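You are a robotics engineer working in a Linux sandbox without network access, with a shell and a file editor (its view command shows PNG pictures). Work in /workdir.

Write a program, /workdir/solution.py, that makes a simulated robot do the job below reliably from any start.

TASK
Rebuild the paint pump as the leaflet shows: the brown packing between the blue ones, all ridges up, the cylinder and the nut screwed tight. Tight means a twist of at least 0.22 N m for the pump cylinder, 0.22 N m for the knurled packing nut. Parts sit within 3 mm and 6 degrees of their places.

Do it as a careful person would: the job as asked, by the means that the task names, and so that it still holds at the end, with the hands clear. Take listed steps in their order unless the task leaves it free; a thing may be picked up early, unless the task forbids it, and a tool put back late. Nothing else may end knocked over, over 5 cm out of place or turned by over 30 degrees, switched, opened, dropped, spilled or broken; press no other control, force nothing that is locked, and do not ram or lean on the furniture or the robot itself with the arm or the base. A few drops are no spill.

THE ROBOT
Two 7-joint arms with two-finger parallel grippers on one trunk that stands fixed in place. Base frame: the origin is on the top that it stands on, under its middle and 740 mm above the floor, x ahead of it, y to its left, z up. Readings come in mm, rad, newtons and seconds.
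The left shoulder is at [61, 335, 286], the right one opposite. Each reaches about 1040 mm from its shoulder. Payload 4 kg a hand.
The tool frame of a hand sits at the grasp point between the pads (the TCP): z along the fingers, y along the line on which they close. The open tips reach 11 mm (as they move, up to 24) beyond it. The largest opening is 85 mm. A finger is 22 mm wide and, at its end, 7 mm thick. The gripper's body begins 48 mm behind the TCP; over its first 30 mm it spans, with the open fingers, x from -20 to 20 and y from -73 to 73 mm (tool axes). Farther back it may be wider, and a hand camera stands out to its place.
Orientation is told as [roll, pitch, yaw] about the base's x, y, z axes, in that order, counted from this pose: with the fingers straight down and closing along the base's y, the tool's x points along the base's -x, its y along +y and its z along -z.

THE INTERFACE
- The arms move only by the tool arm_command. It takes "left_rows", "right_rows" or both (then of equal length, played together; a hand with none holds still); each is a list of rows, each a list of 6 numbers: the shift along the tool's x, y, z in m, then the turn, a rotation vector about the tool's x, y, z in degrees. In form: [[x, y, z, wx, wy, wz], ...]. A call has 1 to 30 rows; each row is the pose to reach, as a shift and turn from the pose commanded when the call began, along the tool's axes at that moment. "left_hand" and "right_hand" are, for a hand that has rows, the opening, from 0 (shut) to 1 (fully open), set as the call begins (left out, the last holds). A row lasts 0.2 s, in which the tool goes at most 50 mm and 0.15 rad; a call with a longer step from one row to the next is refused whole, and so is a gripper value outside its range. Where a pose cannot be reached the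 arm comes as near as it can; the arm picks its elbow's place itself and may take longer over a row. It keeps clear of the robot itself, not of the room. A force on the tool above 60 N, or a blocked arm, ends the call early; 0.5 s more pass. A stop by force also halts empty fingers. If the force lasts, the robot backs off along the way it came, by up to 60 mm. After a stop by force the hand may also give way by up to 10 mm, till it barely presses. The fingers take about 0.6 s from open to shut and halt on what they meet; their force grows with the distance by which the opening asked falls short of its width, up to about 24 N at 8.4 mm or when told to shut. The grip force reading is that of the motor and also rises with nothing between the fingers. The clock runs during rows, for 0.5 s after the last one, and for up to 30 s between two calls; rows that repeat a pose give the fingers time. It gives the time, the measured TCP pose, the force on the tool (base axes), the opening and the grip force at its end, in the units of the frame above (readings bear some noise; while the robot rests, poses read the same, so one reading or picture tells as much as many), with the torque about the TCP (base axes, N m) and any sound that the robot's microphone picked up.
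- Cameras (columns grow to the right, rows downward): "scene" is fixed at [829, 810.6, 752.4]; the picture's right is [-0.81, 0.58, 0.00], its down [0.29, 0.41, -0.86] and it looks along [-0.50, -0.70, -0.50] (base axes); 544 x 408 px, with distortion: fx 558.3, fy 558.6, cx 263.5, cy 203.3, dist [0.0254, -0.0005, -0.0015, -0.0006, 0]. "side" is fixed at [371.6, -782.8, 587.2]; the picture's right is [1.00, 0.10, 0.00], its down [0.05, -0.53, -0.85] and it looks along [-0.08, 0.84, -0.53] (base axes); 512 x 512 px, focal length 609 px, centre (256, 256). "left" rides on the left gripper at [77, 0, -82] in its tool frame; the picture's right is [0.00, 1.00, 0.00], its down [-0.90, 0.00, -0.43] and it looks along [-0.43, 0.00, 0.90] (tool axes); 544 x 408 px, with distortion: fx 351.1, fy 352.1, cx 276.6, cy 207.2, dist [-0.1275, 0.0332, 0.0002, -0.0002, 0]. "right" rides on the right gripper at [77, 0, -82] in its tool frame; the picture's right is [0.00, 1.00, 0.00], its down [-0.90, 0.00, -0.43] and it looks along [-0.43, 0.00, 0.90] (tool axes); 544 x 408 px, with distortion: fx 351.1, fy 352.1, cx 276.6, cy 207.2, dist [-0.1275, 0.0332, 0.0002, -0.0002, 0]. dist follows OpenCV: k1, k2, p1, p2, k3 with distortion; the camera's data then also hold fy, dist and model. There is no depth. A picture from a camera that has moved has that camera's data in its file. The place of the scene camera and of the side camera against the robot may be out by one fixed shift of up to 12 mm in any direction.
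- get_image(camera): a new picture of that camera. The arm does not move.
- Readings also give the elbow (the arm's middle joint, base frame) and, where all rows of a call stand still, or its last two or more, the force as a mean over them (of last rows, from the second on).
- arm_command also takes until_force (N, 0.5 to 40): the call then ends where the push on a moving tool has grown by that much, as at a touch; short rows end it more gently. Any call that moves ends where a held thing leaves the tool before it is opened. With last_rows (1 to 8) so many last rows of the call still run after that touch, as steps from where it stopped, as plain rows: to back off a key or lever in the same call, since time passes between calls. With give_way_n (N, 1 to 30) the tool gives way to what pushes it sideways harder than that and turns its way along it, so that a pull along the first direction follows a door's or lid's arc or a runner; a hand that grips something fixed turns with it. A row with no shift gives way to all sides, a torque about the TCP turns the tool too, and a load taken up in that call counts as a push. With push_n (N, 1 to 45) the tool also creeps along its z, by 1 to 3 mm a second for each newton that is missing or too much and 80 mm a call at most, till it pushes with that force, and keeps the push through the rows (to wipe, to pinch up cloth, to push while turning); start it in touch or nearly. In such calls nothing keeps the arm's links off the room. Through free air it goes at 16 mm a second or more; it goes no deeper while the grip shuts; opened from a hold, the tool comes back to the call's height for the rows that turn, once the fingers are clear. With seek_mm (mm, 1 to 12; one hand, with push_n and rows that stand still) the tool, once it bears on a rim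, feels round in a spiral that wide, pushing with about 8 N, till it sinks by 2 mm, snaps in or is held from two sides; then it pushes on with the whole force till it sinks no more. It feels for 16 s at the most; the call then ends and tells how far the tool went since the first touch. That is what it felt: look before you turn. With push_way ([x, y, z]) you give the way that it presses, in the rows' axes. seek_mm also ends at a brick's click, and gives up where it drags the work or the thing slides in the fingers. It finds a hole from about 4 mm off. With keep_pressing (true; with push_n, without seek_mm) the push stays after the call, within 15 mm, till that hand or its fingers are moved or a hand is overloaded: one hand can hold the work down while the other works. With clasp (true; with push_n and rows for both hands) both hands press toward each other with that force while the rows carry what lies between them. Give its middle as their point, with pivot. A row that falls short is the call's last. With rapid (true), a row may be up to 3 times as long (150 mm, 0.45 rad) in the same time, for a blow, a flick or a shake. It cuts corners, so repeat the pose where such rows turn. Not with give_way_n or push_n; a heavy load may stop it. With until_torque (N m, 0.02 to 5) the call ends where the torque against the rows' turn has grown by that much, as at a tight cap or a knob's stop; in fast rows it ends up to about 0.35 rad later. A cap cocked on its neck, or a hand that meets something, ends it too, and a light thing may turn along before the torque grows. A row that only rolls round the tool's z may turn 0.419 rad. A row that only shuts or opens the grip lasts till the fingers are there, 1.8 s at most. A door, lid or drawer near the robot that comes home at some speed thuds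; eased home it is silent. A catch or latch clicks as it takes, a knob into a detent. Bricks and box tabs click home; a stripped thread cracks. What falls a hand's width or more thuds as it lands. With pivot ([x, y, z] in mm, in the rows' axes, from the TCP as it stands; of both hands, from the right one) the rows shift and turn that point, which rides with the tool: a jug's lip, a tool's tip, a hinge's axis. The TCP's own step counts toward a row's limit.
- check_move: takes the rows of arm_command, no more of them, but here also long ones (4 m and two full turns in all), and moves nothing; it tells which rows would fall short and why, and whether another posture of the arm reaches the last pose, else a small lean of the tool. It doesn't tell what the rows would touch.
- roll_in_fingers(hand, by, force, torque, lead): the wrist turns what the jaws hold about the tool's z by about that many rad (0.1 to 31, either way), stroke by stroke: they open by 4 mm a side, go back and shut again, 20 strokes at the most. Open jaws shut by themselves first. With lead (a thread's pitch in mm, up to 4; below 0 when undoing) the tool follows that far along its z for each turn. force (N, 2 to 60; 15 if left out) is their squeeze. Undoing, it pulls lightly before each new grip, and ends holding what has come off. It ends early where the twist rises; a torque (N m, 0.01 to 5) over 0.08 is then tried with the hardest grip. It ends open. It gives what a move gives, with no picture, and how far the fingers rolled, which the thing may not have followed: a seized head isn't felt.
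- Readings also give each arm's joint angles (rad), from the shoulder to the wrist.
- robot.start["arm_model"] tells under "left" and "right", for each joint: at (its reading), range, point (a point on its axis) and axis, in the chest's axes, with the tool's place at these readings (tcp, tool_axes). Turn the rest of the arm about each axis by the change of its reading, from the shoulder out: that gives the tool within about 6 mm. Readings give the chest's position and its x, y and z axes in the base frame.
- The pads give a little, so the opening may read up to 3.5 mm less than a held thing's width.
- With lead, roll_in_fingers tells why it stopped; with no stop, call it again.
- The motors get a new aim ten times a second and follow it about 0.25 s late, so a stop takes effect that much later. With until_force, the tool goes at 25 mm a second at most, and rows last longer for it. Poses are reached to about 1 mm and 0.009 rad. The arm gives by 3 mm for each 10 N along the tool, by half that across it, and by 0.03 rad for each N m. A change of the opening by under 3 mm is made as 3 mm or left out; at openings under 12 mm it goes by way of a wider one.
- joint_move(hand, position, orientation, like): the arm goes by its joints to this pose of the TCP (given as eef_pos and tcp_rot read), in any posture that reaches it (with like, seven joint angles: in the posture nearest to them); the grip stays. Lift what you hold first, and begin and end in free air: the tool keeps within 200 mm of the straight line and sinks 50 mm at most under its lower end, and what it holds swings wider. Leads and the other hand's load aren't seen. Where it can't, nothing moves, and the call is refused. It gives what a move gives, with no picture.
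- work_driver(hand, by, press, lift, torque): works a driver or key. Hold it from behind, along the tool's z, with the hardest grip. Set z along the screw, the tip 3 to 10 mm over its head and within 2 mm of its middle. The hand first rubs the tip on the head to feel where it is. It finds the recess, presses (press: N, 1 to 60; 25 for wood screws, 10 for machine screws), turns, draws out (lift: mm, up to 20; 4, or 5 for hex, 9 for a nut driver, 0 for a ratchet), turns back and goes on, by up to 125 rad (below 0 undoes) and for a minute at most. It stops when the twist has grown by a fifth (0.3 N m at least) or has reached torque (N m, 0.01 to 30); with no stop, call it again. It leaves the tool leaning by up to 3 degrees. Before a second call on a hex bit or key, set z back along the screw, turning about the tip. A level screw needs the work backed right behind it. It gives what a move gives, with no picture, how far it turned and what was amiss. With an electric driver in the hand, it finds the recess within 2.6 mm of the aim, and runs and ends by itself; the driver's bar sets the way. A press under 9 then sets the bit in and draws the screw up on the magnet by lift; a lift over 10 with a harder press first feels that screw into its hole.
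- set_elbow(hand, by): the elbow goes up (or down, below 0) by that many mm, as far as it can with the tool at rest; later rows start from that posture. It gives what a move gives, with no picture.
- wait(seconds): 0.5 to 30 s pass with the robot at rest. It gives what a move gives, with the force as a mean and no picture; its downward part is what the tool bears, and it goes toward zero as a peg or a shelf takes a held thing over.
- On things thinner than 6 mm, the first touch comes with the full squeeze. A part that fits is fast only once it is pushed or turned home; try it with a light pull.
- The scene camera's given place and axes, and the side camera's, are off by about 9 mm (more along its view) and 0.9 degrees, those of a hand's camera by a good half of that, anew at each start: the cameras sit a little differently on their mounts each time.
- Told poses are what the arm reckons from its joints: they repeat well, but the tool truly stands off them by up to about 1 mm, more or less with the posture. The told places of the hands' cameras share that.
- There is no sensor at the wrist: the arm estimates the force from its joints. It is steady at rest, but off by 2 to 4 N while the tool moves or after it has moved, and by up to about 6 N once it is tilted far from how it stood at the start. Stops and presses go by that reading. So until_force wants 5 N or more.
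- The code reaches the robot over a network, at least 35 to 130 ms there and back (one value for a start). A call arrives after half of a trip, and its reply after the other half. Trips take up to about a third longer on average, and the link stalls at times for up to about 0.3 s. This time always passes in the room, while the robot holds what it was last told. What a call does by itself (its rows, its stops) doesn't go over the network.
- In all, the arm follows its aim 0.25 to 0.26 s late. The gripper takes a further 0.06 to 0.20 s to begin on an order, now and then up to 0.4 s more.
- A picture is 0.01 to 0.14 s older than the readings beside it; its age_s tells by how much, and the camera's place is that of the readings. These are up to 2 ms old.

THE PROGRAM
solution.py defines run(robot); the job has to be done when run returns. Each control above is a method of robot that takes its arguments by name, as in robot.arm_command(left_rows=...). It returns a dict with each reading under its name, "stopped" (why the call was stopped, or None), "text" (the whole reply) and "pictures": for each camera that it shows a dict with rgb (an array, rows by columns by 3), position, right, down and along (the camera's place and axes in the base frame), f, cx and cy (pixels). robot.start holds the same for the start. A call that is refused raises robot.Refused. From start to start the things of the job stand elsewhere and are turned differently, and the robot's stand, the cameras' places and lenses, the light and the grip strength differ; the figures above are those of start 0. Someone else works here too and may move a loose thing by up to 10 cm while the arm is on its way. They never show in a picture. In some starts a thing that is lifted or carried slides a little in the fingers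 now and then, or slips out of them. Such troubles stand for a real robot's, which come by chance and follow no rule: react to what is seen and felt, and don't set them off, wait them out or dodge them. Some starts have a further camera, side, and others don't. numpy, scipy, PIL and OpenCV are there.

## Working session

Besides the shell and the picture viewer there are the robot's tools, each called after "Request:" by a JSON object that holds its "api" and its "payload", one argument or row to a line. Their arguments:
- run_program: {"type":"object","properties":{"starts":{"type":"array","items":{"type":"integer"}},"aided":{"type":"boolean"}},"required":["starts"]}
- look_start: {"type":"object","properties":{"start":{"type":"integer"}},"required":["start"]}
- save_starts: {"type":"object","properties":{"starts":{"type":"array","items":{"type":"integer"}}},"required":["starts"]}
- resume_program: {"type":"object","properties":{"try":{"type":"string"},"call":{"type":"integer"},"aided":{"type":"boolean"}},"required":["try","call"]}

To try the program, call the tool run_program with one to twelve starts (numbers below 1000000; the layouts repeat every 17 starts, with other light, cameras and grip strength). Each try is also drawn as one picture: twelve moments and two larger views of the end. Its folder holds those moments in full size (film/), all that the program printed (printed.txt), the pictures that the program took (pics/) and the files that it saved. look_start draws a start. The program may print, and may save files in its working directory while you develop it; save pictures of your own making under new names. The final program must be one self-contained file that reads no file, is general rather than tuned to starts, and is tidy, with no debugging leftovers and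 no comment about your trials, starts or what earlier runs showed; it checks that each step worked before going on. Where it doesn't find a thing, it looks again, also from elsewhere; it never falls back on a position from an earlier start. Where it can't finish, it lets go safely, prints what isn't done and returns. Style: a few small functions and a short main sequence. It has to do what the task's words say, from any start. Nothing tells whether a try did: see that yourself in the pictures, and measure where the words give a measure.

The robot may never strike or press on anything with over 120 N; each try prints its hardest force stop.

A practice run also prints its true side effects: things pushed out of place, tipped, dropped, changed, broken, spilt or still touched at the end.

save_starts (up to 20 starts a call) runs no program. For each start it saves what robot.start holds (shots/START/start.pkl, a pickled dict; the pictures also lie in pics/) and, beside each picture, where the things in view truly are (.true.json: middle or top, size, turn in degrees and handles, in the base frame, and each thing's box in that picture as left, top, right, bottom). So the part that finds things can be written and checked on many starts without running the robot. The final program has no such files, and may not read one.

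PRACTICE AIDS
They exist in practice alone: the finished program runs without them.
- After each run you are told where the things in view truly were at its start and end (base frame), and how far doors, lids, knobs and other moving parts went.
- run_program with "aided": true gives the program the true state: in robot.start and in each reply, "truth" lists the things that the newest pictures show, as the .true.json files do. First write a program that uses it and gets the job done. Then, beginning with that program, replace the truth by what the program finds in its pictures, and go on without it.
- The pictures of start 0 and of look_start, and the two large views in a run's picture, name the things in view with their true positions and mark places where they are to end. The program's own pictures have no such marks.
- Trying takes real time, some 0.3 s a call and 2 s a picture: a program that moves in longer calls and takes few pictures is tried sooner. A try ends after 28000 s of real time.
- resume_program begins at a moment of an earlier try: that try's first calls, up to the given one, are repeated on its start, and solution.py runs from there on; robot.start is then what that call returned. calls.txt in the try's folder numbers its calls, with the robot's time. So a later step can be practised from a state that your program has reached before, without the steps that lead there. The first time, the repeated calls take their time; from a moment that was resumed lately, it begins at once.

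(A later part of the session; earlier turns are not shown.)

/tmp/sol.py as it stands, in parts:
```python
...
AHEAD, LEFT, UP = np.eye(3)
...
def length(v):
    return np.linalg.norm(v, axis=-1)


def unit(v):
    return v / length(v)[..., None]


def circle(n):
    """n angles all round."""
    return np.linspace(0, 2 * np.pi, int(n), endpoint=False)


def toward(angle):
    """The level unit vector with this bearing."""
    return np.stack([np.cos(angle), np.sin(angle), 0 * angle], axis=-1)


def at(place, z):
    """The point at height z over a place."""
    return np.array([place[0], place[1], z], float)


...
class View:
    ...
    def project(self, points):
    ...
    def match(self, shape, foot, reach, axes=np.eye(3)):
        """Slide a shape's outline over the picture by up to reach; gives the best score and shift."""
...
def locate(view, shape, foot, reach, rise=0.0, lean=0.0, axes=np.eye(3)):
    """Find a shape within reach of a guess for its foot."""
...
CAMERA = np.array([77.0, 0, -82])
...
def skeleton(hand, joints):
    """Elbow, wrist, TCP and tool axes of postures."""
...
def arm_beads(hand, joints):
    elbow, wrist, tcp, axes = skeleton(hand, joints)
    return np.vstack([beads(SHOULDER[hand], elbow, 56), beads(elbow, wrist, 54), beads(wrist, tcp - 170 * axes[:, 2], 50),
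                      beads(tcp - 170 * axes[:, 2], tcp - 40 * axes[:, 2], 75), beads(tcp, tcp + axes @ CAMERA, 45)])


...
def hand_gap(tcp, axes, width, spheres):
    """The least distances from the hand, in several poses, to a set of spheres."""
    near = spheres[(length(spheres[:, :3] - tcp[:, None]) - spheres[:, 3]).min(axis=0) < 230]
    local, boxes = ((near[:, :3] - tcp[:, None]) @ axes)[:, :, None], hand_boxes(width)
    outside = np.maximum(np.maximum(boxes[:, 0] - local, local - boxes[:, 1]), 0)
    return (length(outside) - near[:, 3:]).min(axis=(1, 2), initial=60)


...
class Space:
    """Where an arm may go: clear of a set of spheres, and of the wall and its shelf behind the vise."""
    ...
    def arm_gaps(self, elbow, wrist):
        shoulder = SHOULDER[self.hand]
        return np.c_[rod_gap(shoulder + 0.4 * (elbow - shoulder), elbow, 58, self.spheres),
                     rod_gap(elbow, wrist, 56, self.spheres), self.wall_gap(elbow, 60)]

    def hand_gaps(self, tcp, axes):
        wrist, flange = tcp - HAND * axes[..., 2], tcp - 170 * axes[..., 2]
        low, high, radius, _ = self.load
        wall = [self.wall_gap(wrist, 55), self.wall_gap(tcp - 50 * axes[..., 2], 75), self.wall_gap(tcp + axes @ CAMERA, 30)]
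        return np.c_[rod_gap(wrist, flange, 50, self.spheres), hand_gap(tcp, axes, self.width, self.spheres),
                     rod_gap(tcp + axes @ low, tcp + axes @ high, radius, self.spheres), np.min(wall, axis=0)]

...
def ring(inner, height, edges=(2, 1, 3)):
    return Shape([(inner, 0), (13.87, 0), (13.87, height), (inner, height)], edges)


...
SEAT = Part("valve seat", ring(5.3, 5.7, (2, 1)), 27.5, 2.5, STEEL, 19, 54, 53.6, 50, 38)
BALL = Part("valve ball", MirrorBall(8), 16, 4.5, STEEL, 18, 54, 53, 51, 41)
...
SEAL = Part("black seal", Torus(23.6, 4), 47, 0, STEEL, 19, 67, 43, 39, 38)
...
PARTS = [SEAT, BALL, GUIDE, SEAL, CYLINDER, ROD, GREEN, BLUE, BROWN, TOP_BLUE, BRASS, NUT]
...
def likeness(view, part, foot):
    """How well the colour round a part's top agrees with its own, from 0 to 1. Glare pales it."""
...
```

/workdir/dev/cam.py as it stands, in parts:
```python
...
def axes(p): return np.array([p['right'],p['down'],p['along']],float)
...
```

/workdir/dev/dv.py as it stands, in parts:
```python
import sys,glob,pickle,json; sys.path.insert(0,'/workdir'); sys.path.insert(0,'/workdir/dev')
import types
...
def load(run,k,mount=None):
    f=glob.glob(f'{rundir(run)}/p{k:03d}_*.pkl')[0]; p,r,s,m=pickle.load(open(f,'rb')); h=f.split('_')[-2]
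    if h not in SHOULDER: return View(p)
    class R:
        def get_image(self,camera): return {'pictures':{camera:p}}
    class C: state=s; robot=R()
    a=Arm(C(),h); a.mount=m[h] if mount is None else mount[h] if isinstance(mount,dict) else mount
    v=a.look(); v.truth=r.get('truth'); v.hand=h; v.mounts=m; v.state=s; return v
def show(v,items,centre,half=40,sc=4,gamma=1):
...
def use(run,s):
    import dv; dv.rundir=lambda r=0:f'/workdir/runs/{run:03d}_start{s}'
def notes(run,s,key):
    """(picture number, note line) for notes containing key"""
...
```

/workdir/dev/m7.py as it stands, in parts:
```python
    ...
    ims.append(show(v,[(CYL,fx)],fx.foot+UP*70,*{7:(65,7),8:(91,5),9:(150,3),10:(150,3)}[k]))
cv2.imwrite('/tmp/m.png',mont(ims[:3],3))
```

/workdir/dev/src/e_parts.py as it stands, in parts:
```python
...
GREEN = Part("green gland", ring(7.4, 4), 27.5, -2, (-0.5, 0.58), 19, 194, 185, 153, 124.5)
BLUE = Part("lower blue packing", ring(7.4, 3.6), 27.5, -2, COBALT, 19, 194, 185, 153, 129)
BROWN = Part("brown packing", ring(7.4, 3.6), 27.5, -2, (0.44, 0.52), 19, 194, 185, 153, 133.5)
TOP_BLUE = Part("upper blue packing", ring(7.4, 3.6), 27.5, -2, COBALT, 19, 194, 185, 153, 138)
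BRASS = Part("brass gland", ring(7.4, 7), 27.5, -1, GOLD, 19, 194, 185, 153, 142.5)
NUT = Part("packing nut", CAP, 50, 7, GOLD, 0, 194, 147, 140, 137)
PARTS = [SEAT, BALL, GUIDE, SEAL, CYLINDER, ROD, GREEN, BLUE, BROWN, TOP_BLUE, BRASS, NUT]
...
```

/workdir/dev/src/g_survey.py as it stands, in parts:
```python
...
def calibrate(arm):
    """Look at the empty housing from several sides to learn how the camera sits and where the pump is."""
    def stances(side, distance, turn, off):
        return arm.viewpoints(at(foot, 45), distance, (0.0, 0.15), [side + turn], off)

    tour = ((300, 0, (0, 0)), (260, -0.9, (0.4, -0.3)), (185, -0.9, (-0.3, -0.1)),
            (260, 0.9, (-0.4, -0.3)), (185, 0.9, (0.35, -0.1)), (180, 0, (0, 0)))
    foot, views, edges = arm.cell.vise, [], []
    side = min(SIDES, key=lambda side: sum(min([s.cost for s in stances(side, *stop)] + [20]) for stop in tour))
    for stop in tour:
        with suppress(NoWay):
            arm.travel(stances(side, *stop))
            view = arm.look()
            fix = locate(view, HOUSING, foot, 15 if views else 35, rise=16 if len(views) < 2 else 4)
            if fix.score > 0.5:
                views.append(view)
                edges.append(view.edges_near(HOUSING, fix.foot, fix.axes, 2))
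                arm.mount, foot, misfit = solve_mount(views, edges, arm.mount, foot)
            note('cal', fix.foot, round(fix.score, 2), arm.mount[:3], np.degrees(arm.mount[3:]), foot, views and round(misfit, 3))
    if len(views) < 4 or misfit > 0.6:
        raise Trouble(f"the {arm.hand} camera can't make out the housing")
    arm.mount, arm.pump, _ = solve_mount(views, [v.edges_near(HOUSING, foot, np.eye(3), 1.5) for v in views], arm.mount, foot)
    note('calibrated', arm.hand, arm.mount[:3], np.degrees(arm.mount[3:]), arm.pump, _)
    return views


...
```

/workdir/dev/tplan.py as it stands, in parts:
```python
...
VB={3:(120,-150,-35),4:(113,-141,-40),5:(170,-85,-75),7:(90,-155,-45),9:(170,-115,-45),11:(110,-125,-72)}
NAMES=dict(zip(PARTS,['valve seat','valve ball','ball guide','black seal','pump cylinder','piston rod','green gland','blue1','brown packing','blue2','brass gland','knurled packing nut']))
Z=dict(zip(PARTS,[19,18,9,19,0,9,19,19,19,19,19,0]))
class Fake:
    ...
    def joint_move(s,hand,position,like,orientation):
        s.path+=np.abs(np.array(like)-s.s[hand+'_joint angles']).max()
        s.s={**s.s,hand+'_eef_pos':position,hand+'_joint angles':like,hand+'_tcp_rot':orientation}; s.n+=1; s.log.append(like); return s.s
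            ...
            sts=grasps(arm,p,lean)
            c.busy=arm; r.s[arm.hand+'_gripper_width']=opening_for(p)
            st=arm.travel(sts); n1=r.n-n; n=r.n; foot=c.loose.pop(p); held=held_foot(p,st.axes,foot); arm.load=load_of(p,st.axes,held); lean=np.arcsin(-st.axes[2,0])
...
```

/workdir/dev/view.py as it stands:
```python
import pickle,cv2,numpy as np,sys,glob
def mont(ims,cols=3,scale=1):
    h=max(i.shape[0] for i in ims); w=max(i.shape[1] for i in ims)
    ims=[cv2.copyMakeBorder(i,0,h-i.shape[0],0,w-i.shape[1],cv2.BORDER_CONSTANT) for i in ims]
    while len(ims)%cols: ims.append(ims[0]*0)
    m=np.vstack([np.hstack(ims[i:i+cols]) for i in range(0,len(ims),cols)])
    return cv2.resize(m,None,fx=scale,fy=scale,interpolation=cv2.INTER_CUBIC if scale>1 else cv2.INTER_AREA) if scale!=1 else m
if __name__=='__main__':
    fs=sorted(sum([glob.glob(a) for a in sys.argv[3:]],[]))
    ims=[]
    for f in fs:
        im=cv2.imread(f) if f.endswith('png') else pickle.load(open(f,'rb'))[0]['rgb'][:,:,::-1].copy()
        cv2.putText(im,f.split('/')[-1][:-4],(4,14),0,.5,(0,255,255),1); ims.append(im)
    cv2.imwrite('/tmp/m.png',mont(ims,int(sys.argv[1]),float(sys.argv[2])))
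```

```bash
cd /workdir; for s in 3 7; do grep -v '^ *File\|^ *~\|^    [a-z]' runs/026_start$s/log.txt | tail -22 | head -18| cut -c1-330; echo; done
```

```text
  83   308  153.4 arm_c r [-5.8, -138.1, 156.6] [0.0, -0.36, -0.27] w 27.6 34.7 F [-0.6, 0.6, -2.2] q [-1.9, -0.4, 2.0, 2.3, 0.6, 1.1, 0.0]
  84 picture 30 right
   # inhand ball guide [11.54  0.   37.96] [-2.11 -0.22  2.26] [0.9 0.9] 0.71
     REFUSED joint_move it found no way there; nothing moved {'position': [24.89, -499.12, 193.53], 'like': [-0.72, 0.01, 0.78, 2.32, 0.18, 1.04, -0.05], 'orientation': [0.15, -0.23, 1.69]}
     REFUSED joint_move it found no way there; nothing moved {'position': [24.89, -499.12, 193.53], 'like': [-0.72, 0.01, 0.78, 2.32, 0.18, 1.04, -0.05], 'orientation': [0.15, -0.23, 1.69]}
     REFUSED joint_move it found no way there; nothing moved {'position': [24.89, -499.12, 193.53], 'like': [-0.72, 0.01, 0.78, 2.32, 0.18, 1.04, -0.05], 'orientation': [0.15, -0.23, 1.69]}
     REFUSED joint_move it found no way there; nothing moved {'position': [24.89, -499.12, 193.53], 'like': [-0.72, 0.01, 0.78, 2.32, 0.18, 1.04, -0.05], 'orientation': [0.15, -0.23, 1.69]}
     REFUSED joint_move it found no way there; nothing moved {'position': [7.3, -512.24, 199.77], 'like': [-0.79, 0.01, 0.55, 2.33, 0.35, 1.05, 0.0], 'orientation': [0.27, -0.27, 1.98]}
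     REFUSED joint_move it found no way there; nothing moved {'position': [7.3, -512.24, 199.77], 'like': [-0.79, 0.01, 0.55, 2.33, 0.35, 1.05, 0.0], 'orientation': [0.27, -0.27, 1.98]}
     REFUSED joint_move it found no way there; nothing moved {'position': [7.3, -512.24, 199.77], 'like': [-0.79, 0.01, 0.55, 2.33, 0.35, 1.05, 0.0], 'orientation': [0.27, -0.27, 1.98]}
     REFUSED joint_move it found no way there; nothing moved {'position': [7.3, -512.24, 199.77], 'like': [-0.79, 0.01, 0.55, 2.33, 0.35, 1.05, 0.0], 'orientation': [0.27, -0.27, 1.98]}
     REFUSED joint_move it found no way there; nothing moved {'position': [22.08, -503.46, 194.94], 'like': [-0.66, 0.01, 0.78, 2.32, 0.22, 1.04, 0.03], 'orientation': [0.17, -0.24, 1.84]}
     REFUSED joint_move it found no way there; nothing moved {'position': [22.08, -503.46, 194.94], 'like': [-0.66, 0.01, 0.78, 2.32, 0.22, 1.04, 0.03], 'orientation': [0.17, -0.24, 1.84]}
     REFUSED joint_move it found no way there; nothing moved {'position': [22.08, -503.46, 194.94], 'like': [-0.66, 0.01, 0.78, 2.32, 0.22, 1.04, 0.03], 'orientation': [0.17, -0.24, 1.84]}
     REFUSED joint_move it found no way there; nothing moved {'position': [22.08, -503.46, 194.94], 'like': [-0.66, 0.01, 0.78, 2.32, 0.22, 1.04, 0.03], 'orientation': [0.17, -0.24, 1.84]}
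     REFUSED joint_move it found no way there; nothing moved {'position': [68.04, -460.75, 174.45], 'like': [-0.37, 0.18, 0.95, 2.36, 0.03, 1.05, 0.36], 'orientation': [0.03, -0.41, 2.18]}
     REFUSED joint_move it found no way there; nothing moved {'position': [68.04, -460.75, 174.45], 'like': [-0.37, 0.18, 0.95, 2.36, 0.03, 1.05, 0.36], 'orientation': [0.03, -0.41, 2.18]}
     REFUSED joint_move it found no way there; nothing moved {'position': [68.04, -460.75, 174.45], 'like': [-0.37, 0.18, 0.95, 2.36, 0.03, 1.05, 0.36], 'orientation': [0.03, -0.41, 2.18]}

  82   298  159.9 arm_c r [-3.6, -115.6, 156.4] [-0.0, -0.36, -0.0] w 27.2 35.5 F [-1.0, 1.3, -0.5] q [-1.8, -0.3, 2.2, 2.3, 0.6, 1.0, 0.3]
  83 picture 30 right
   # inhand ball guide [11.35  0.   37.4 ] [-2.1   0.28  2.68] [0.8 0.4] 0.68
     REFUSED joint_move it found no way there; nothing moved {'position': [-18.89, -483.38, 200.87], 'like': [-0.57, 0.01, 0.85, 2.36, 0.37, 1.09, 0.25], 'orientation': [0.19, -0.4, 2.16]}
     REFUSED joint_move it found no way there; nothing moved {'position': [-18.89, -483.38, 200.87], 'like': [-0.57, 0.01, 0.85, 2.36, 0.37, 1.09, 0.25], 'orientation': [0.19, -0.4, 2.16]}
     REFUSED joint_move it found no way there; nothing moved {'position': [-18.89, -483.38, 200.87], 'like': [-0.57, 0.01, 0.85, 2.36, 0.37, 1.09, 0.25], 'orientation': [0.19, -0.4, 2.16]}
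     REFUSED joint_move it found no way there; nothing moved {'position': [-18.89, -483.38, 200.87], 'like': [-0.57, 0.01, 0.85, 2.36, 0.37, 1.09, 0.25], 'orientation': [0.19, -0.4, 2.16]}
     REFUSED joint_move it found no way there; nothing moved {'position': [-15.33, -478.81, 202.46], 'like': [-0.63, 0.03, 0.85, 2.34, 0.32, 1.11, 0.16], 'orientation': [0.2, -0.38, 1.98]}
     REFUSED joint_move it found no way there; nothing moved {'position': [-15.33, -478.81, 202.46], 'like': [-0.63, 0.03, 0.85, 2.34, 0.32, 1.11, 0.16], 'orientation': [0.2, -0.38, 1.98]}
     REFUSED joint_move it found no way there; nothing moved {'position': [-15.33, -478.81, 202.46], 'like': [-0.63, 0.03, 0.85, 2.34, 0.32, 1.11, 0.16], 'orientation': [0.2, -0.38, 1.98]}
     REFUSED joint_move it found no way there; nothing moved {'position': [-15.33, -478.81, 202.46], 'like': [-0.63, 0.03, 0.85, 2.34, 0.32, 1.11, 0.16], 'orientation': [0.2, -0.38, 1.98]}
     REFUSED joint_move it found no way there; nothing moved {'position': [25.1, -504.28, 187.64], 'like': [-0.44, 0.06, 1.08, 2.32, 0.15, 1.01, 0.26], 'orientation': [0.1, -0.26, 1.96]}
     REFUSED joint_move it found no way there; nothing moved {'position': [25.1, -504.28, 187.64], 'like': [-0.44, 0.06, 1.08, 2.32, 0.15, 1.01, 0.26], 'orientation': [0.1, -0.26, 1.96]}
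     REFUSED joint_move it found no way there; nothing moved {'position': [25.1, -504.28, 187.64], 'like': [-0.44, 0.06, 1.08, 2.32, 0.15, 1.01, 0.26], 'orientation': [0.1, -0.26, 1.96]}
     REFUSED joint_move it found no way there; nothing moved {'position': [25.1, -504.28, 187.64], 'like': [-0.44, 0.06, 1.08, 2.32, 0.15, 1.01, 0.26], 'orientation': [0.1, -0.26, 1.96]}
     REFUSED joint_move it found no way there; nothing moved {'position': [27.53, -499.73, 186.9], 'like': [-0.5, 0.06, 1.08, 2.32, 0.1, 1.02, 0.18], 'orientation': [0.09, -0.25, 1.8]}
     REFUSED joint_move it found no way there; nothing moved {'position': [27.53, -499.73, 186.9], 'like': [-0.5, 0.06, 1.08, 2.32, 0.1, 1.02, 0.18], 'orientation': [0.09, -0.25, 1.8]}
     REFUSED joint_move it found no way there; nothing moved {'position': [27.53, -499.73, 186.9], 'like': [-0.5, 0.06, 1.08, 2.32, 0.1, 1.02, 0.18], 'orientation': [0.09, -0.25, 1.8]}
```

```bash
cd /workdir && for s in 10 11; do sed '/Traceback/,$d' runs/026_start$s/log.txt | tail -12 | cut -c1-420; echo; done; sed '/Traceback/,$d' runs/026_start13/log.txt | tail -75 | head -32 | cut -c1-220; grep lowered runs/026_start13/log.txt
```

```text
 175   771  368.8 roll_ l [114.7, -69.5, 129.9] [0.0, 0.01, 1.78] w 58.9 0.0 F [-0.6, -1.4, 1.1] q [1.5, 0.4, 0.1, 1.9, -0.1, 0.8, -0.0] fingers rolled: 0.035 strokes: 2 stopped: the twist at the wrist rose to the torque asked for
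 176   774  371.4 arm_c l [114.5, -69.6, 132.3] [0.0, 0.0, 2.88] w 52.9 0.1 F [0.7, -1.6, 0.8] q [1.7, 0.5, 0.4, 1.9, -0.2, 0.8, -0.9]
 177   776  372.7 arm_c l [114.5, -69.6, 202.6] [0.0, 0.0, 2.88] w 52.9 0.1 F [0.0, -1.7, 0.0] q [1.8, 0.3, 0.4, 1.8, -0.2, 1.0, -1.0]
 178   779  374.2 joint l [127.7, -73.8, 253.5] [0.0, 0.0, 2.88] w 52.9 0.1 F [0.3, -1.8, -0.2] q [1.7, 0.3, 0.4, 1.7, -0.1, 1.2, -1.0]
 179 picture 45 left
   # inspect pump cylinder [-0.36 -0.07  0.  ] 0.78 0.98
 180   785  376.8 arm_c l [127.5, -73.7, 253.0] [0.0, 0.0, 2.88] w 26.9 0.1 F [0.5, -1.9, -0.1] q [1.7, 0.3, 0.4, 1.7, -0.1, 1.2, -1.0]
 181   792  381.9 joint l [243.8, -333.4, 252.5] [-0.04, 0.09, 1.72] w 26.9 0.0 F [0.1, 0.1, -0.1] q [1.4, 1.0, 0.2, 0.5, -0.1, 1.6, 0.2]
 182   794  382.9 joint l [188.6, -344.6, 260.8] [0.0, 0.12, 1.57] w 26.9 0.1 F [0.0, -1.6, -0.5] q [1.4, 0.9, 0.2, 0.5, -0.2, 1.6, 0.2]
 183 picture 46 left
   # spot piston rod [ 186.98 -350.52    9.  ] [-1.4  1.1  0. ] 0.63 0.9
 184   796  383.8 arm_c l [188.3, -344.9, 254.7] [0.0, 0.12, 1.57] w 26.9 0.1 F [-0.2, -0.8, 0.3] q [1.4, 0.9, 0.2, 0.6, -0.2, 1.6, 0.2] left hand out of reach, approached as far as the arm can: row 1 (row 1: the arm would meet the other arm; short by 22.0 mm and 0.0 rad)

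  67   251  130.4 arm_c l [292.9, -315.1, 79.2] [-0.0, -0.0, 2.62] w 25.2 0.1 F [0.1, 0.6, 0.4] q [-1.8, -1.2, -2.6, 0.7, -0.5, 1.4, -0.5]
  68   252  131.6 arm_c l [292.9, -314.8, 117.1] [-0.0, 0.0, 2.62] w 25.2 0.1 F [0.4, 1.2, 0.4] q [-1.8, -1.1, -2.6, 0.6, -0.5, 1.5, -0.5]
  69   254  133.4 joint l [280.2, -307.6, 145.2] [0.0, 0.22, 2.62] w 25.2 0.1 F [0.2, 0.7, 0.9] q [-1.6, -1.0, -2.5, 1.0, -0.4, 1.1, -0.5]
  70 picture 26 left
   # inspect valve ball [-0.37  0.61 -0.  ] 0.9 0.97
  71   259  136.1 arm_c l [280.3, -307.7, 145.0] [0.0, 0.22, 2.62] w 40.4 0.0 F [0.1, 0.8, 0.7] q [-1.6, -1.0, -2.5, 1.0, -0.4, 1.1, -0.5]
  72   263  139.4 joint l [60.1, -116.8, 160.8] [-0.0, -0.12, 2.62] w 40.4 0.1 F [-0.3, 1.0, 1.1] q [-1.4, -0.6, -2.7, 1.7, -0.3, 1.1, -0.7]
  73 picture 27 left
   # spot ball guide [  53.4  -111.36    9.  ] [-0.4  1.9 -0. ] 0.78 0.97
  74   267  141.6 arm_c l [50.8, -110.1, 76.6] [-0.0, -0.12, 2.62] w 40.4 0.1 F [1.2, 0.8, 0.0] q [-1.4, -0.7, -2.7, 1.8, -0.5, 0.9, -0.5]
  75 picture 28 left
   # spot ball guide [  50.21 -108.52    9.  ] [-3.2  2.8  0. ] 0.09 0.06

 128   480  247.2 arm_c l [114.0, 30.1, 163.6] [0.0, 0.0, 3.14] w 36.4 25.8 F [-3.9, 4.5, 12.6] q [0.8, 0.3, -0.7, 2.1, 0.2, 0.8, -1.6]
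 129   482  248.2 arm_c l [114.9, 30.0, 159.5] [0.0, 0.0, 3.14] w 36.4 25.9 F [-2.4, 3.2, 9.5] q [0.8, 0.3, -0.7, 2.2, 0.2, 0.8, -1.6]
 130   484  249.3 arm_c l [115.3, 30.0, 157.4] [0.0, 0.0, 3.14] w 36.4 25.7 F [0.8, -3.6, -9.8] q [0.8, 0.3, -0.7, 2.2, 0.2, 0.8, -1.7] stopped in row 2 (left hand): the force on the tool changed by as much as was asked;
   # lowered pump cylinder [ 0.52 -0.05 67.6 ] [0. 0. 0.]
 131   486  250.1 arm_c l [115.6, 30.1, 161.9] [0.0, 0.0, 3.14] w 36.4 25.6 F [-0.2, -0.8, -7.3] q [0.8, 0.3, -0.7, 2.2, 0.2, 0.8, -1.6]
 132   488  251.1 arm_c l [115.6, 30.3, 161.5] [0.0, 0.0, 3.14] w 36.4 26.4 F [-0.2, -0.8, -7.1] q [0.8, 0.3, -0.7, 2.2, 0.2, 0.8, -1.6]
 133   490  252.1 arm_c l [114.5, 30.4, 160.4] [0.0, 0.0, 3.14] w 36.4 24.9 F [0.0, -1.3, -5.4] q [0.8, 0.3, -0.7, 2.2, 0.2, 0.8, -1.6]
 134   495  253.5 arm_c l [115.0, 30.5, 157.6] [0.0, 0.0, 3.14] w 36.4 25.4 F [0.1, -0.5, -6.3] q [0.8, 0.3, -0.6, 2.2, 0.2, 0.8, -1.7] stopped in row 4 (left hand): the force on the tool changed by as much as was asked;
   # lowered pump cylinder [ 0.22  0.45 67.8 ] [0. 0. 0.]
 135   496  254.3 arm_c l [114.9, 30.6, 159.4] [0.0, 0.0, 3.14] w 36.4 25.7 F [-1.5, -0.1, -7.6] q [0.8, 0.3, -0.7, 2.2, 0.2, 0.8, -1.6]
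 136   499  255.3 arm_c l [115.9, 29.8, 160.0] [0.0, 0.0, 3.14] w 36.4 25.9 F [0.7, 0.3, -9.0] q [0.8, 0.3, -0.7, 2.2, 0.2, 0.8, -1.6]
 137   502  256.4 arm_c l [115.9, 30.3, 157.6] [0.0, 0.0, 3.14] w 36.4 25.5 F [0.0, -1.3, -5.9] q [0.8, 0.3, -0.6, 2.2, 0.2, 0.8, -1.7] stopped in row 3 (left hand): the force on the tool changed by as much as was asked;
   # lowered pump cylinder [ 1.12  0.25 67.8 ] [1.1 0.  0. ]
 138   504  257.2 arm_c l [115.6, 30.0, 160.1] [0.0, 0.0, 3.14] w 36.4 25.5 F [-0.1, -0.4, -7.6] q [0.8, 0.3, -0.7, 2.2, 0.2, 0.8, -1.6]
 139   506  258.2 arm_c l [115.4, 30.2, 159.8] [0.0, 0.0, 3.14] w 36.4 25.9 F [-0.1, -0.4, -7.6] q [0.8, 0.3, -0.6, 2.2, 0.2, 0.8, -1.6]
 140   509  259.2 arm_c l [115.0, 30.6, 160.1] [0.0, 0.0, 3.14] w 36.4 26.1 F [0.2, -0.6, -8.5] q [0.8, 0.3, -0.7, 2.2, 0.2, 0.8, -1.6]
 141   512  260.4 arm_c l [115.1, 30.8, 157.6] [0.0, 0.0, 3.14] w 36.4 25.8 F [-1.0, -2.9, -7.4] q [0.8, 0.3, -0.6, 2.2, 0.2, 0.8, -1.7] stopped in row 3 (left hand): the force on the tool changed by as much as was asked
   # lowered pump cylinder [ 0.32  0.75 67.8 ] [0.55 0.95 0.  ]
 142   514  261.2 arm_c l [114.9, 30.7, 160.2] [0.0, 0.0, 3.14] w 36.4 26.0 F [0.8, 0.4, -7.3] q [0.8, 0.3, -0.6, 2.2, 0.2, 0.8, -1.6]
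 143   516  262.2 arm_c l [114.3, 31.4, 159.5] [0.0, 0.0, 3.14] w 36.4 26.5 F [0.9, -0.6, -7.3] q [0.8, 0.3, -0.6, 2.2, 0.2, 0.8, -1.6]
 144   519  263.4 arm_c l [114.8, 30.9, 157.9] [0.0, 0.0, 3.14] w 36.4 25.4 F [0.9, -1.3, -6.2] q [0.8, 0.3, -0.6, 2.2, 0.2, 0.8, -1.7] stopped in row 3 (left hand): the force on the tool changed by as much as was asked;
   # lowered pump cylinder [ 0.02  0.85 68.1 ] [-0.55  0.95  0.  ]
 145   521  264.1 arm_c l [114.7, 31.2, 159.2] [0.0, 0.0, 3.14] w 36.4 25.8 F [0.6, -1.7, -5.2] q [0.8, 0.3, -0.6, 2.2, 0.2, 0.8, -1.6]
 146   523  265.1 arm_c l [113.0, 30.5, 159.6] [0.0, 0.0, 3.14] w 36.4 25.6 F [1.6, -0.2, -7.2] q [0.9, 0.3, -0.6, 2.2, 0.2, 0.8, -1.7]
 147   525  266.1 arm_c l [113.7, 29.9, 160.0] [-0.0, 0.0, 3.14] w 36.4 26.0 F [0.3, 0.6, -7.1] q [0.9, 0.3, -0.6, 2.2, 0.2, 0.8, -1.7]
 148   529  267.3 arm_c l [113.8, 30.3, 158.0] [0.0, 0.0, 3.14] w 36.4 25.8 F [1.1, -0.1, -6.8] q [0.9, 0.3, -0.6, 2.2, 0.2, 0.8, -1.7] stopped in row 3 (left hand): the force on the tool changed by as much as was asked;
   # lowered pump cylinder [-0.98  0.25 68.2 ] [-1.1  0.   0. ]
 149   531  268.1 arm_c l [114.0, 30.1, 159.7] [0.0, 0.0, 3.14] w 36.4 25.7 F [0.5, 0.0, -7.5] q [0.9, 0.3, -0.6, 2.2, 0.2, 0.8, -1.6]
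 150   532  269.1 arm_c l [114.1, 28.9, 159.8] [-0.0, 0.0, 3.14] w 36.4 25.8 F [0.7, 0.5, -8.1] q [0.9, 0.3, -0.6, 2.1, 0.2, 0.8, -1.7]
 151   536  270.3 arm_c l [114.3, 29.1, 158.1] [0.0, 0.0, 3.14] w 36.4 26.1 F [-0.1, -1.2, -6.6] q [0.9, 0.3, -0.6, 2.2, 0.2, 0.8, -1.7] stopped in row 3 (left hand): the force on the tool changed by as much as was asked
   # lowered pump cylinder [-0.48 -0.95 68.3 ] [-0.55 -0.95  0.  ]
 152   537  271.1 arm_c l [113.9, 28.9, 159.5] [-0.0, 0.0, 3.14] w 36.4 26.3 F [0.3, -0.5, -6.9] q [0.9, 0.3, -0.6, 2.2, 0.2, 0.8, -1.7]
   # lowered valve seat [ 0.09 -0.32 51.8 ] [0. 0. 0.]
   # lowered valve ball [-0.23  0.31 50.6 ] [0. 0. 0.]
   # lowered ball guide [ 0.18 -0.07 44.3 ] [0. 0. 0.]
   # lowered black seal [ 0.11 -0.21 39.3 ] [0. 0. 0.]
   # lowered pump cylinder [ 0.52 -0.05 67.6 ] [0. 0. 0.]
   # lowered pump cylinder [ 0.22  0.45 67.8 ] [0. 0. 0.]
   # lowered pump cylinder [ 1.12  0.25 67.8 ] [1.1 0.  0. ]
   # lowered pump cylinder [ 0.32  0.75 67.8 ] [0.55 0.95 0.  ]
   # lowered pump cylinder [ 0.02  0.85 68.1 ] [-0.55  0.95  0.  ]
   # lowered pump cylinder [-0.98  0.25 68.2 ] [-1.1  0.   0. ]
   # lowered pump cylinder [-0.48 -0.95 68.3 ] [-0.55 -0.95  0.  ]
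   # lowered pump cylinder [ 0.62 -0.25 68.2 ] [ 0.55 -0.95  0.  ]
   # lowered pump cylinder [ 2.32 -0.45 68.3 ] [2.2 0.  0. ]
   # lowered pump cylinder [ 1.72  1.25 68.4 ] [1.56 1.56 0.  ]
   # lowered pump cylinder [ 0.22  1.85 69.1 ] [0.  2.2 0. ]
   # lowered pump cylinder [-1.38  1.75 68.8 ] [-1.56  1.56  0.  ]
   # lowered pump cylinder [-2.18  0.65 69.3 ] [-2.2  0.   0. ]
   # lowered pump cylinder [-1.78 -1.45 69.7 ] [-1.56 -1.56  0.  ]
   # lowered pump cylinder [ 0.42 -1.95 69.5 ] [-0.  -2.2  0. ]
   # lowered pump cylinder [ 1.92 -1.85 69.4 ] [ 1.56 -1.56  0.  ]
```

```bash
cd /workdir && sed '/Traceback/,$d' runs/026_start13/log.txt | sed -n '/spot pump cyl/,/^ 129/p' | cut -c1-250; cat > /tmp/t.py <<'EOF'
import sys; sys.path.insert(0,'/workdir/dev')
from dv import *
import dv
for s in (0,3,7,9,10,11,12,13):
    dv.use(26,s)
    last=None
    for n,l in notes(26,s,'inhand'):
        v=load(26,n); name=l[7:l.index(' [')]
        key={'packing nut':'knurled packing nut','lower blue packing':'blue packing','upper blue packing':'blue packing'}.get(name,name)
        t=[t for t in (v.truth or []) if t['name']==key]
        if not t: print(s,name,'none'); continue
        t=min(t,key=lambda t:length(np.array(t['centre'])-v.tcp))
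        loc=(np.array(t['centre'])-v.tcp)@v.tool_axes
        if last is not None and last[0]==name and (length(loc-last[1])>1.8 or t.get('tilt',0)>2): print(s,n,name,last[1].round(1),loc.round(1),t.get('tilt'),l[l.index(']'):])
        if last is None or last[0]!=name: last=name,loc
print(t)
EOF
python3 /tmp/t.py
```

```text
   # spot pump cylinder [ -26.71 -147.89    0.  ] [-0.2  0.9  0. ] 0.83 0.89
 116   438  230.8 arm_c l [-26.9, -147.8, 146.4] [-0.0, 0.0, 2.35] w 51.5 0.1 F [-0.3, -1.0, -0.6] q [1.3, 0.7, -0.7, 1.6, 0.5, 1.0, -1.4]
 117 picture 40 left
   # spot pump cylinder [ -26.27 -148.32    0.  ] [ 0.4 -0.4  0. ] 0.78 0.93
 118   444  234.2 arm_c l [-26.4, -148.2, 89.8] [-0.0, 0.0, 2.35] w 51.5 0.1 F [-0.4, -1.2, 0.7] q [1.4, 0.8, -0.6, 1.7, 0.5, 0.9, -1.4]
 119   448  236.0 arm_c l [-26.3, -148.2, 90.0] [-0.0, 0.0, 2.35] w 37.7 26.0 F [-1.0, -0.3, 0.3] q [1.4, 0.8, -0.6, 1.7, 0.5, 0.9, -1.4]
 120 picture 41 left
   # inhand pump cylinder [ 0.18  0.   89.8 ] [ 0.75  0.38 -0.13] [-0.1 -0.2] 0.72
 121   455  238.8 arm_c l [-26.7, -148.8, 147.0] [-0.0, 0.0, 2.35] w 36.4 25.9 F [0.5, 0.0, -7.3] q [1.3, 0.7, -0.7, 1.6, 0.5, 1.0, -1.4]
 122   459  240.2 arm_c l [-26.0, -148.8, 232.0] [-0.0, 0.0, 2.35] w 36.4 25.5 F [0.1, -0.3, -7.1] q [1.3, 0.6, -0.7, 1.5, 0.4, 1.3, -1.3]
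 123 picture 42 left
   # inhand pump cylinder [ 0.18  0.   89.8 ] [8.33 2.62 0.55] [-0.2 -0.1] 0.37
 124   470  243.7 joint l [132.2, -17.1, 210.0] [0.09, 0.02, -3.13] w 36.4 25.9 F [-0.5, -2.6, -7.3] q [0.8, 0.2, -0.6, 2.0, 0.2, 0.9, -1.6]
 125   472  244.7 joint l [114.9, 30.4, 192.0] [0.0, 0.0, 3.14] w 36.4 25.7 F [0.9, -2.4, -5.6] q [0.8, 0.2, -0.6, 2.1, 0.2, 0.9, -1.6]
 126 picture 43 left
   # inhand pump cylinder [ 0.18  0.   89.8 ] [ 8.24  1.86 -0.08] [-0.2  0.1] 0.35
 127   477  246.2 arm_c l [113.9, 30.1, 163.9] [0.0, 0.0, 3.14] w 36.4 25.6 F [-2.4, 2.4, 5.6] q [0.8, 0.3, -0.7, 2.1, 0.2, 0.8, -1.6]
 128   480  247.2 arm_c l [114.0, 30.1, 163.6] [0.0, 0.0, 3.14] w 36.4 25.8 F [-3.9, 4.5, 12.6] q [0.8, 0.3, -0.7, 2.1, 0.2, 0.8, -1.6]
 129   482  248.2 arm_c l [114.9, 30.0, 159.5] [0.0, 0.0, 3.14] w 36.4 25.9 F [-2.4, 3.2, 9.5] q [0.8, 0.3, -0.7, 2.2, 0.2, 0.8, -1.6]
12 54 green gland [ 1.1 -0.2 18.7] [-1.1  0.2 21.6] 1 ] [-0.24  0.28  0.17] [ 0.4 -1.6] 0.82
13 42 pump cylinder [ 0.7  0.4 38. ] [ 1.5  0.3 64. ] 0 ] [8.33 2.62 0.55] [-0.2 -0.1] 0.37
13 43 pump cylinder [ 0.7  0.4 38. ] [ 1.   0.4 64. ] 1 ] [ 8.24  1.86 -0.08] [-0.2  0.1] 0.35
{'name': 'pump cylinder', 'centre': [116.0, 30.0, 128.0], 'size': [49.0, 49.0, 104.0], 'yaw': 165.0, 'tilt': 1, 'foot_top_z': [76.0, 181.0]}
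```

```bash
cd /workdir && cat > /tmp/t.py <<'EOF'
import sys; sys.path.insert(0,'/workdir/dev')
from dv import *
import dv,re
def report(run,s,key):
    dv.use(run,s)
    for n,l in notes(run,s,key):
        v=load(run,n); st=v.state; h=v.hand; o='left' if h=='right' else 'right'
        q=np.array(st[h+'_joint angles']); qo=np.array(st[o+'_joint angles'])
        B=arm_beads(o,qo); sp=Space(h,B,np.zeros(3),np.zeros(3),st[h+'_gripper_width'])
        e,w,t,a=skeleton(h,q[None])
        print(run,s,l[:16],h,t[0].round(),'other',qo.round(1),skeleton(o,qo)[0].round(),'gaps',sp.hand_gaps(t,a)[0,:2].round(),sp.arm_gaps(e,w)[0,:2].round(), 'cam',(t[0]+a[0]@CAMERA).round())
        gb=[hand_gap(t,a,st[h+'_gripper_width'],b[None])[0] for b in B]; print('      nearest bead',B[np.argmin(gb)].round())
for s in (10,12,0): report(26,s,'spot piston')
report(25,10,'spot piston')
for s in (10,12): report(26,s,'spot ball guide')
report(26,10,'spot black')
report(26,11,'spot valve seat')
report(26,3,'spot valve seat')
EOF
python3 /tmp/t.py; grep -h -B1 -A4 'inhand green' runs/026_start12/log.txt | cut -c1-150 | head -20
```

```text
26 10 spot piston rod  left [ 190. -344.  264.] other [-1.6  0.4  0.3  1.3 -0.1  1.4  0.1] [  56. -500.  671.] gaps [40. 26.] [289.  77.] cam [ 189. -411.  354.]
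      nearest bead [  60. -330.  286.   56.]
26 12 spot piston rod  left [ 196. -300.  259.] other [-1.6  0.4  0.3  1.3 -0.1  1.4  1.4] [  54. -501.  670.] gaps [112.  60.] [347. 185.] cam [ 283. -250.  308.]
      nearest bead [  60. -330.  286.   56.]
26 12 spot piston rod  left [ 169. -315.  179.] other [-1.6  0.4  0.3  1.3 -0.1  1.4  1.4] [  54. -501.  670.] gaps [67. 25.] [320. 135.] cam [ 256. -265.  229.]
      nearest bead [  60. -330.  286.   56.]
26 0 spot piston rod  left [ 219. -241.  263.] other [-1.8  0.4  0.1  1.3 -0.   1.4  0. ] [  28. -495.  672.] gaps [111.  60.] [354. 150.] cam [ 294. -261.  344.]
      nearest bead [  60. -330.  286.   56.]
26 0 spot piston rod  left [ 219. -242.  178.] other [-1.8  0.4  0.1  1.3 -0.   1.4  0. ] [  28. -495.  672.] gaps [86. 60.] [336. 122.] cam [ 293. -262.  260.]
      nearest bead [  60. -330.  286.   56.]
25 10 spot piston rod  left [ 188. -336.  259.] other [-0.9  0.4  0.   1.3 -0.   1.4  0. ] [ 167. -460.  672.] gaps [  3. -16.] [289.  22.] cam [ 188. -402.  350.]
      nearest bead [ 103. -382.  440.   56.]
25 10 spot piston rod  left [ 189. -336.  251.] other [-0.9  0.4  0.   1.3 -0.   1.4  0. ] [ 167. -460.  672.] gaps [  4. -14.] [287.  22.] cam [ 189. -403.  342.]
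      nearest bead [ 103. -382.  440.   56.]
26 10 spot ball guide  left [ 278. -351.  157.] other [-1.6  0.4  0.3  1.3 -0.1  1.4  0.1] [  55. -500.  671.] gaps [142.  60.] [305. 177.] cam [ 239. -390.  254.]
      nearest bead [  60. -330.  286.   56.]
26 10 spot ball guide  left [ 262. -365.   74.] other [-1.6  0.4  0.3  1.3 -0.1  1.4  0.1] [  55. -500.  671.] gaps [129.  60.] [278. 147.] cam [ 223. -405.  171.]
      nearest bead [  60. -330.  286.   56.]
26 12 spot ball guide  left [ 256. -332.  160.] other [-1.6  0.4  0.3  1.3 -0.1  1.4  1.4] [  54. -501.  670.] gaps [127.  60.] [292. 168.] cam [ 337. -284.  222.]
      nearest bead [  60. -330.  286.   56.]
26 12 spot ball guide  left [ 237. -341.   78.] other [-1.6  0.4  0.3  1.3 -0.1  1.4  1.4] [  54. -501.  670.] gaps [110.  60.] [265. 136.] cam [ 318. -294.  139.]
      nearest bead [  60. -330.  286.   56.]
26 10 spot black seal  left [ 174. -262.  150.] other [-1.6  0.4  0.3  1.3 -0.1  1.4  0.1] [  56. -500.  671.] gaps [30. 26.] [330.  63.] cam [ 241. -301.  232.]
      nearest bead [  60. -330.  286.   56.]
26 10 spot black seal  left [ 174. -261.   64.] other [-1.6  0.4  0.3  1.3 -0.1  1.4  0.1] [  56. -500.  671.] gaps [27. 53.] [295.  39.] cam [ 241. -300.  146.]
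      nearest bead [  60. -330.  286.   56.]
26 11 spot valve seat  left [ 154. -220.  159.] other [-1.8  0.4 -0.   1.3  0.   1.4 -0. ] [  19. -494.  671.] gaps [82. 58.] [371. 154.] cam [ 220. -153.  220.]
      nearest bead [  60. -330.  286.   56.]
26 11 spot valve seat  left [ 137. -235.   76.] other [-1.8  0.4 -0.   1.3  0.   1.4 -0. ] [  19. -494.  671.] gaps [62. 60.] [319. 103.] cam [ 204. -168.  138.]
      nearest bead [  60. -330.  286.   56.]
26 3 spot valve seat  left [ 165. -227.  159.] other [-1.8  0.4 -0.   1.3  0.   1.4  0. ] [  20. -495.  671.] gaps [64. 43.] [343. 119.] cam [ 248. -205.  231.]
      nearest bead [  60. -330.  286.   56.]
26 3 spot valve seat  left [ 154. -232.   76.] other [-1.8  0.4 -0.   1.3  0.   1.4  0. ] [  20. -494.  672.] gaps [51. 60.] [297.  79.] cam [ 237. -209.  149.]
      nearest bead [  60. -330.  286.   56.]
 184 picture 52 right
   # inhand green gland [ 0.2  0.  21.5] [ 1.3   0.22 -1.68] [ 0.8 -0.4] 0.88
 185   824  405.5 arm_c r [236.3, 212.9, 66.4] [-0.0, 0.0, -0.52] w 27.5 31.2 F [-0.7, -1.9, -0.5] q [1.3, 0.9, 0.1, 1.4, -0.1, 0.9, 1.5]
 186   827  406.9 arm_c r [236.6, 212.9, 151.9] [-0.0, 0.0, -0.52] w 27.5 30.4 F [-1.1, -1.9, -2.7] q [1.3, 0.7, 0.2, 1.3, -0.1, 1.1, 1.5]
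 187 picture 53 right
   # inhand green gland [ 0.2  0.  21.5] [ 1.13  0.17 -2.25] [0.3 0.5] 0.87
 188   836  409.8 joint r [115.0, -20.4, 250.6] [0.0, -0.0, -0.78] w 26.9 30.9 F [-0.3, -2.6, -0.5] q [1.4, 0.1, -0.0, 2.0, 0.0, 1.1, 1.0]
 189 picture 54 right
   # inhand green gland [ 0.2  0.  21.5] [-0.24  0.28  0.17] [ 0.4 -1.6] 0.82
 190   841  411.4 arm_c r [115.2, -20.7, 218.6] [0.0, -0.0, -0.78] w 26.9 30.8 F [-1.9, -1.1, -1.8] q [1.4, 0.1, -0.0, 2.0, 0.0, 1.0, 1.0]
 191   843  412.4 arm_c r [115.7, -19.8, 218.8] [0.0, -0.0, -0.78] w 26.9 31.1 F [-2.3, -0.3, -2.4] q [1.4, 0.1, -0.0, 2.0, 0.0, 1.0, 1.0]
 192   855  416.9 arm_c r [115.2, -19.9, 174.1] [0.0, -0.0, -0.78] w 26.9 31.0 F [1.1, -2.4, -2.2] q [1.4, 0.2, -0.0, 2.1, 0.0, 0.8, 0.9]
   # lowered green gland [ -0.18   0.07 152.6 ] [0. 0. 0.]
```

```bash
cd /workdir && cat > /tmp/t.py <<'EOF'
import sys; sys.path.insert(0,'/workdir/dev')
from dv import *
import dv,re,time
P={p.name:p for p in PARTS}
def in_hand(view,part,held):
    foot=view.tcp+view.tool_axes@held
    slack=max(part.shape.height-part.grip,4)/2
    fix=locate(view,part.shape,foot-(slack-2)*UP,4,rise=slack+2,lean=0.02)
    crown=part.shape.edges[0,1]
    top=fix.foot+crown*fix.axes[:,2]
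    change=top-crown*UP-foot
    ray=unit(top-view.eye); level=unit(view.tool_axes[:,0]*[1,1,0])
    raw=change@np.c_[level,np.cross(UP,level),UP]
    change=change-np.clip(change@level/(ray@level),-3,3)*ray
    return raw,change@np.c_[level,np.cross(UP,level),UP],fix
from collections import defaultdict
R=defaultdict(list); t0=time.time()
for s in (0,3,7,9,10,11,12,13):
    dv.use(26,s)
    for n,l in notes(26,s,'inhand'):
        name=l[7:l.index(' [')]; part=P[name]
        if part is BALL: continue
        v=load(26,n); held=np.array(l[l.index('[')+1:l.index(']')].split(),float)
        raw,c,fix=in_hand(v,part,held); R[name].append(np.r_[raw,c,fix.score])
        if length(c*[1,0,1])>1.3 or fix.score<.5: print(s,n,name,raw,c,round(fix.score,2),np.degrees(fix.axes[:2,2]))
for k,v in R.items(): v=np.array(v); print(k[-10:],len(v),'med',np.median(v,0),'min score',v[:,-1].min().round(2))
print(time.time()-t0)
EOF
python3 /tmp/t.py
```

```text
0 62 lower blue packing [3.06 0.54 4.3 ] [1.19 0.62 1.96] 0.69 [0.61 1.89]
0 68 brown packing [2.35 0.42 3.61] [0.47 0.49 1.28] 0.68 [0.71 1.48]
9 46 piston rod [ 3.03 -0.53  3.14] [ 1.03 -0.47  0.91] 0.72 [-0.5   1.19]
9 47 piston rod [ 3.16 -0.55  3.39] [ 1.15 -0.49  1.16] 0.6 [-0.41  1.36]
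9 48 piston rod [4.91 0.   4.18] [2.93 0.06 1.93] 0.77 [0.95 1.77]
13 41 pump cylinder [-1.33 -0.61  1.06] [ 0.   -0.66  2.09] 0.77 [-1.25  1.13]
13 42 pump cylinder [  0.75  -0.66 -25.98] [ -0.    -0.64 -26.85] 0.72 [-0.01  0.1 ]
13 43 pump cylinder [  1.09  -0.4  -25.19] [  0.    -0.36 -26.45] 0.73 [0.03 0.37]
valve seat 24 med [-1.01  0.07 -0.81  0.    0.1   0.23  0.83] min score 0.6
ball guide 19 med [-0.99  0.03 -1.53 -0.    0.08 -0.47  0.73] min score 0.67
black seal 15 med [-0.03  0.08  0.37  0.    0.08  0.38  0.91] min score 0.72
p cylinder 15 med [ 0.05 -0.05  0.39  0.   -0.05  0.41  0.72] min score 0.58
piston rod 9 med [ 2.2   0.    1.07  0.    0.08 -0.05  0.65] min score 0.54
reen gland 9 med [ 1.14 -0.2   1.57  0.   -0.21  0.23  0.82] min score 0.63
ue packing 9 med [ 1.43 -0.22  1.94  0.   -0.23  0.59  0.84] min score 0.68
wn packing 9 med [ 1.37 -0.26  1.92  0.   -0.25  0.72  0.77] min score 0.68
ue packing 9 med [ 1.57 -0.21  2.85 -0.   -0.19  0.5   0.82] min score 0.69
rass gland 9 med [-0.28 -0.18 -0.54 -0.   -0.21 -0.8   0.81] min score 0.73
acking nut 9 med [-0.5  -0.23 -0.31 -0.   -0.23  0.3   0.75] min score 0.62
8.710277557373047
```

```bash
cd /workdir && cat > /tmp/t.py <<'EOF'
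import sys; sys.path.insert(0,'/workdir/dev')
from dv import *
import dv,re,time
P={p.name:p for p in PARTS}
from collections import defaultdict
R=defaultdict(list); ims=[]
def pumps(run,s):
    out={}
    for n,l in notes(run,s,'calibrated'): out[l.split()[1]]=np.array(re.findall(r'\[([^\]]*)\]',l)[2].split(),float)
    return out
def mask(v,pump,part):
    rim=54 if part.home<70 else 146
    if part.home+part.shape.height<rim and part is not SEAL:
        m=np.zeros_like(v.free); cv2.fillConvexPoly(m,np.round(v.project(at(pump,rim-.7)+13.8*toward(circle(40)))).astype(np.int32),1); v.free=v.free&m
    if part.home>100:
        m=np.zeros_like(v.free); pts=np.vstack([at(pump,z)+7*toward(circle(20)) for z in (part.home+part.shape.height,194)]); cv2.fillConvexPoly(m,cv2.convexHull(np.round(v.project(pts)).astype(np.int32)),1); v.free=v.free&(1-m)
for run,s in [(26,s) for s in (0,3,7,9,10,11,12,13)]+[(25,5)]:
    dv.use(run,s); pm=pumps(run,s)
    for n,l in notes(run,s,'inspect'):
        part=P[l[8:l.index(' [')]]; i=PARTS.index(part)
        for j in (0,1):
            if i+j>=12: continue
            p=PARTS[i+j]; v=load(run,n); home=at(pm[v.hand],p.home); mask(v,pm[v.hand],p)
            sh=ring(5.3,5.7,(3,)) if p is SEAT else p.shape
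            R[p.name,j].append([v.match(sh,home,1)[0],likeness(v,p,home)])
            if j==0 and s in(0,9,12): ims.append(show(v,[],home+p.shape.height*UP,half=55,sc=2))
for p in PARTS:
    for j in (0,1):
        a=np.array(R[p.name,j])
        if len(a): print(p.name[-12:].ljust(12),'-' if j else '+',np.sort(a[:,0]),np.sort(a[:,1]))
cv2.imwrite('/tmp/m.png',np.vstack([np.hstack(ims[i:i+6]) for i in range(0,36,6)]))
EOF
python3 /tmp/t.py
```

```text
valve seat   + [0.79 0.81 0.81 0.82 0.83 0.84 0.85 0.86 0.94] [0.75 0.76 0.78 0.8  0.82 0.9  0.91 0.92 0.99]
valve ball   + [0.82 0.84 0.84 0.85 0.86 0.88 0.9  0.9  0.91] [0.82 0.88 0.92 0.95 0.96 0.96 0.96 0.97 0.98]
valve ball   - [0.41 0.46 0.52 0.53 0.54 0.57 0.58 0.61 0.63] [0.86 0.87 0.87 0.88 0.89 0.92 0.93 0.93 0.97]
ball guide   + [0.78 0.8  0.8  0.82 0.82 0.83] [0.75 0.97 0.98 0.99 0.99 0.99]
ball guide   - [0.46 0.5  0.52 0.55 0.55 0.65 0.65 0.66 0.67] [0.   0.   0.   0.   0.   0.   0.   0.   0.02]
black seal   + [0.7  0.71 0.72 0.73 0.92 0.94] [0.62 0.68 0.68 0.7  0.76 0.97]
black seal   - [0.53 0.55 0.56 0.57 0.67 0.75] [0.66 0.7  0.71 0.74 0.81 0.95]
ump cylinder + [0.77 0.77 0.78 0.79 0.82] [0.93 0.97 0.98 0.99 0.99]
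ump cylinder - [0.24 0.37 0.38 0.4  0.44 0.57] [0.29 0.74 0.86 0.91 0.93 0.93]
piston rod   + [0.44 0.44 0.51 0.52] [0.33 0.58 0.79 0.84]
piston rod   - [0.08 0.12 0.14 0.18 0.21] [0.71 0.88 0.94 0.99 1.  ]
green gland  + [0.67 0.67 0.71 0.77] [0.38 0.44 0.55 0.63]
green gland  - [0.22 0.22 0.23 0.25] [0.01 0.01 0.01 0.01]
blue packing + [0.63 0.7  0.71 0.73] [0.61 0.61 0.65 0.73]
blue packing - [0.72 0.73 0.73 0.81] [0. 0. 0. 0.]
rown packing + [0.19 0.21 0.22 0.26] [0.8  0.84 0.92 0.93]
rown packing - [0.72 0.73 0.76 0.77] [0.   0.02 0.07 0.13]
blue packing + [0.33 0.35 0.37 0.42] [0.92 0.94 0.94 0.97]
blue packing - [0.32 0.36 0.38 0.41] [0. 0. 0. 0.]
brass gland  + [0.73 0.81 0.87 0.88] [0.88 0.92 0.98 0.99]
brass gland  - [0.62 0.67 0.67 0.72] [0. 0. 0. 0.]
packing nut  + [0.77 0.83 0.86 0.87] [0.86 0.89 0.95 0.98]
packing nut  - [0.2  0.2  0.2  0.24] [0.34 0.35 0.36 0.51]
```

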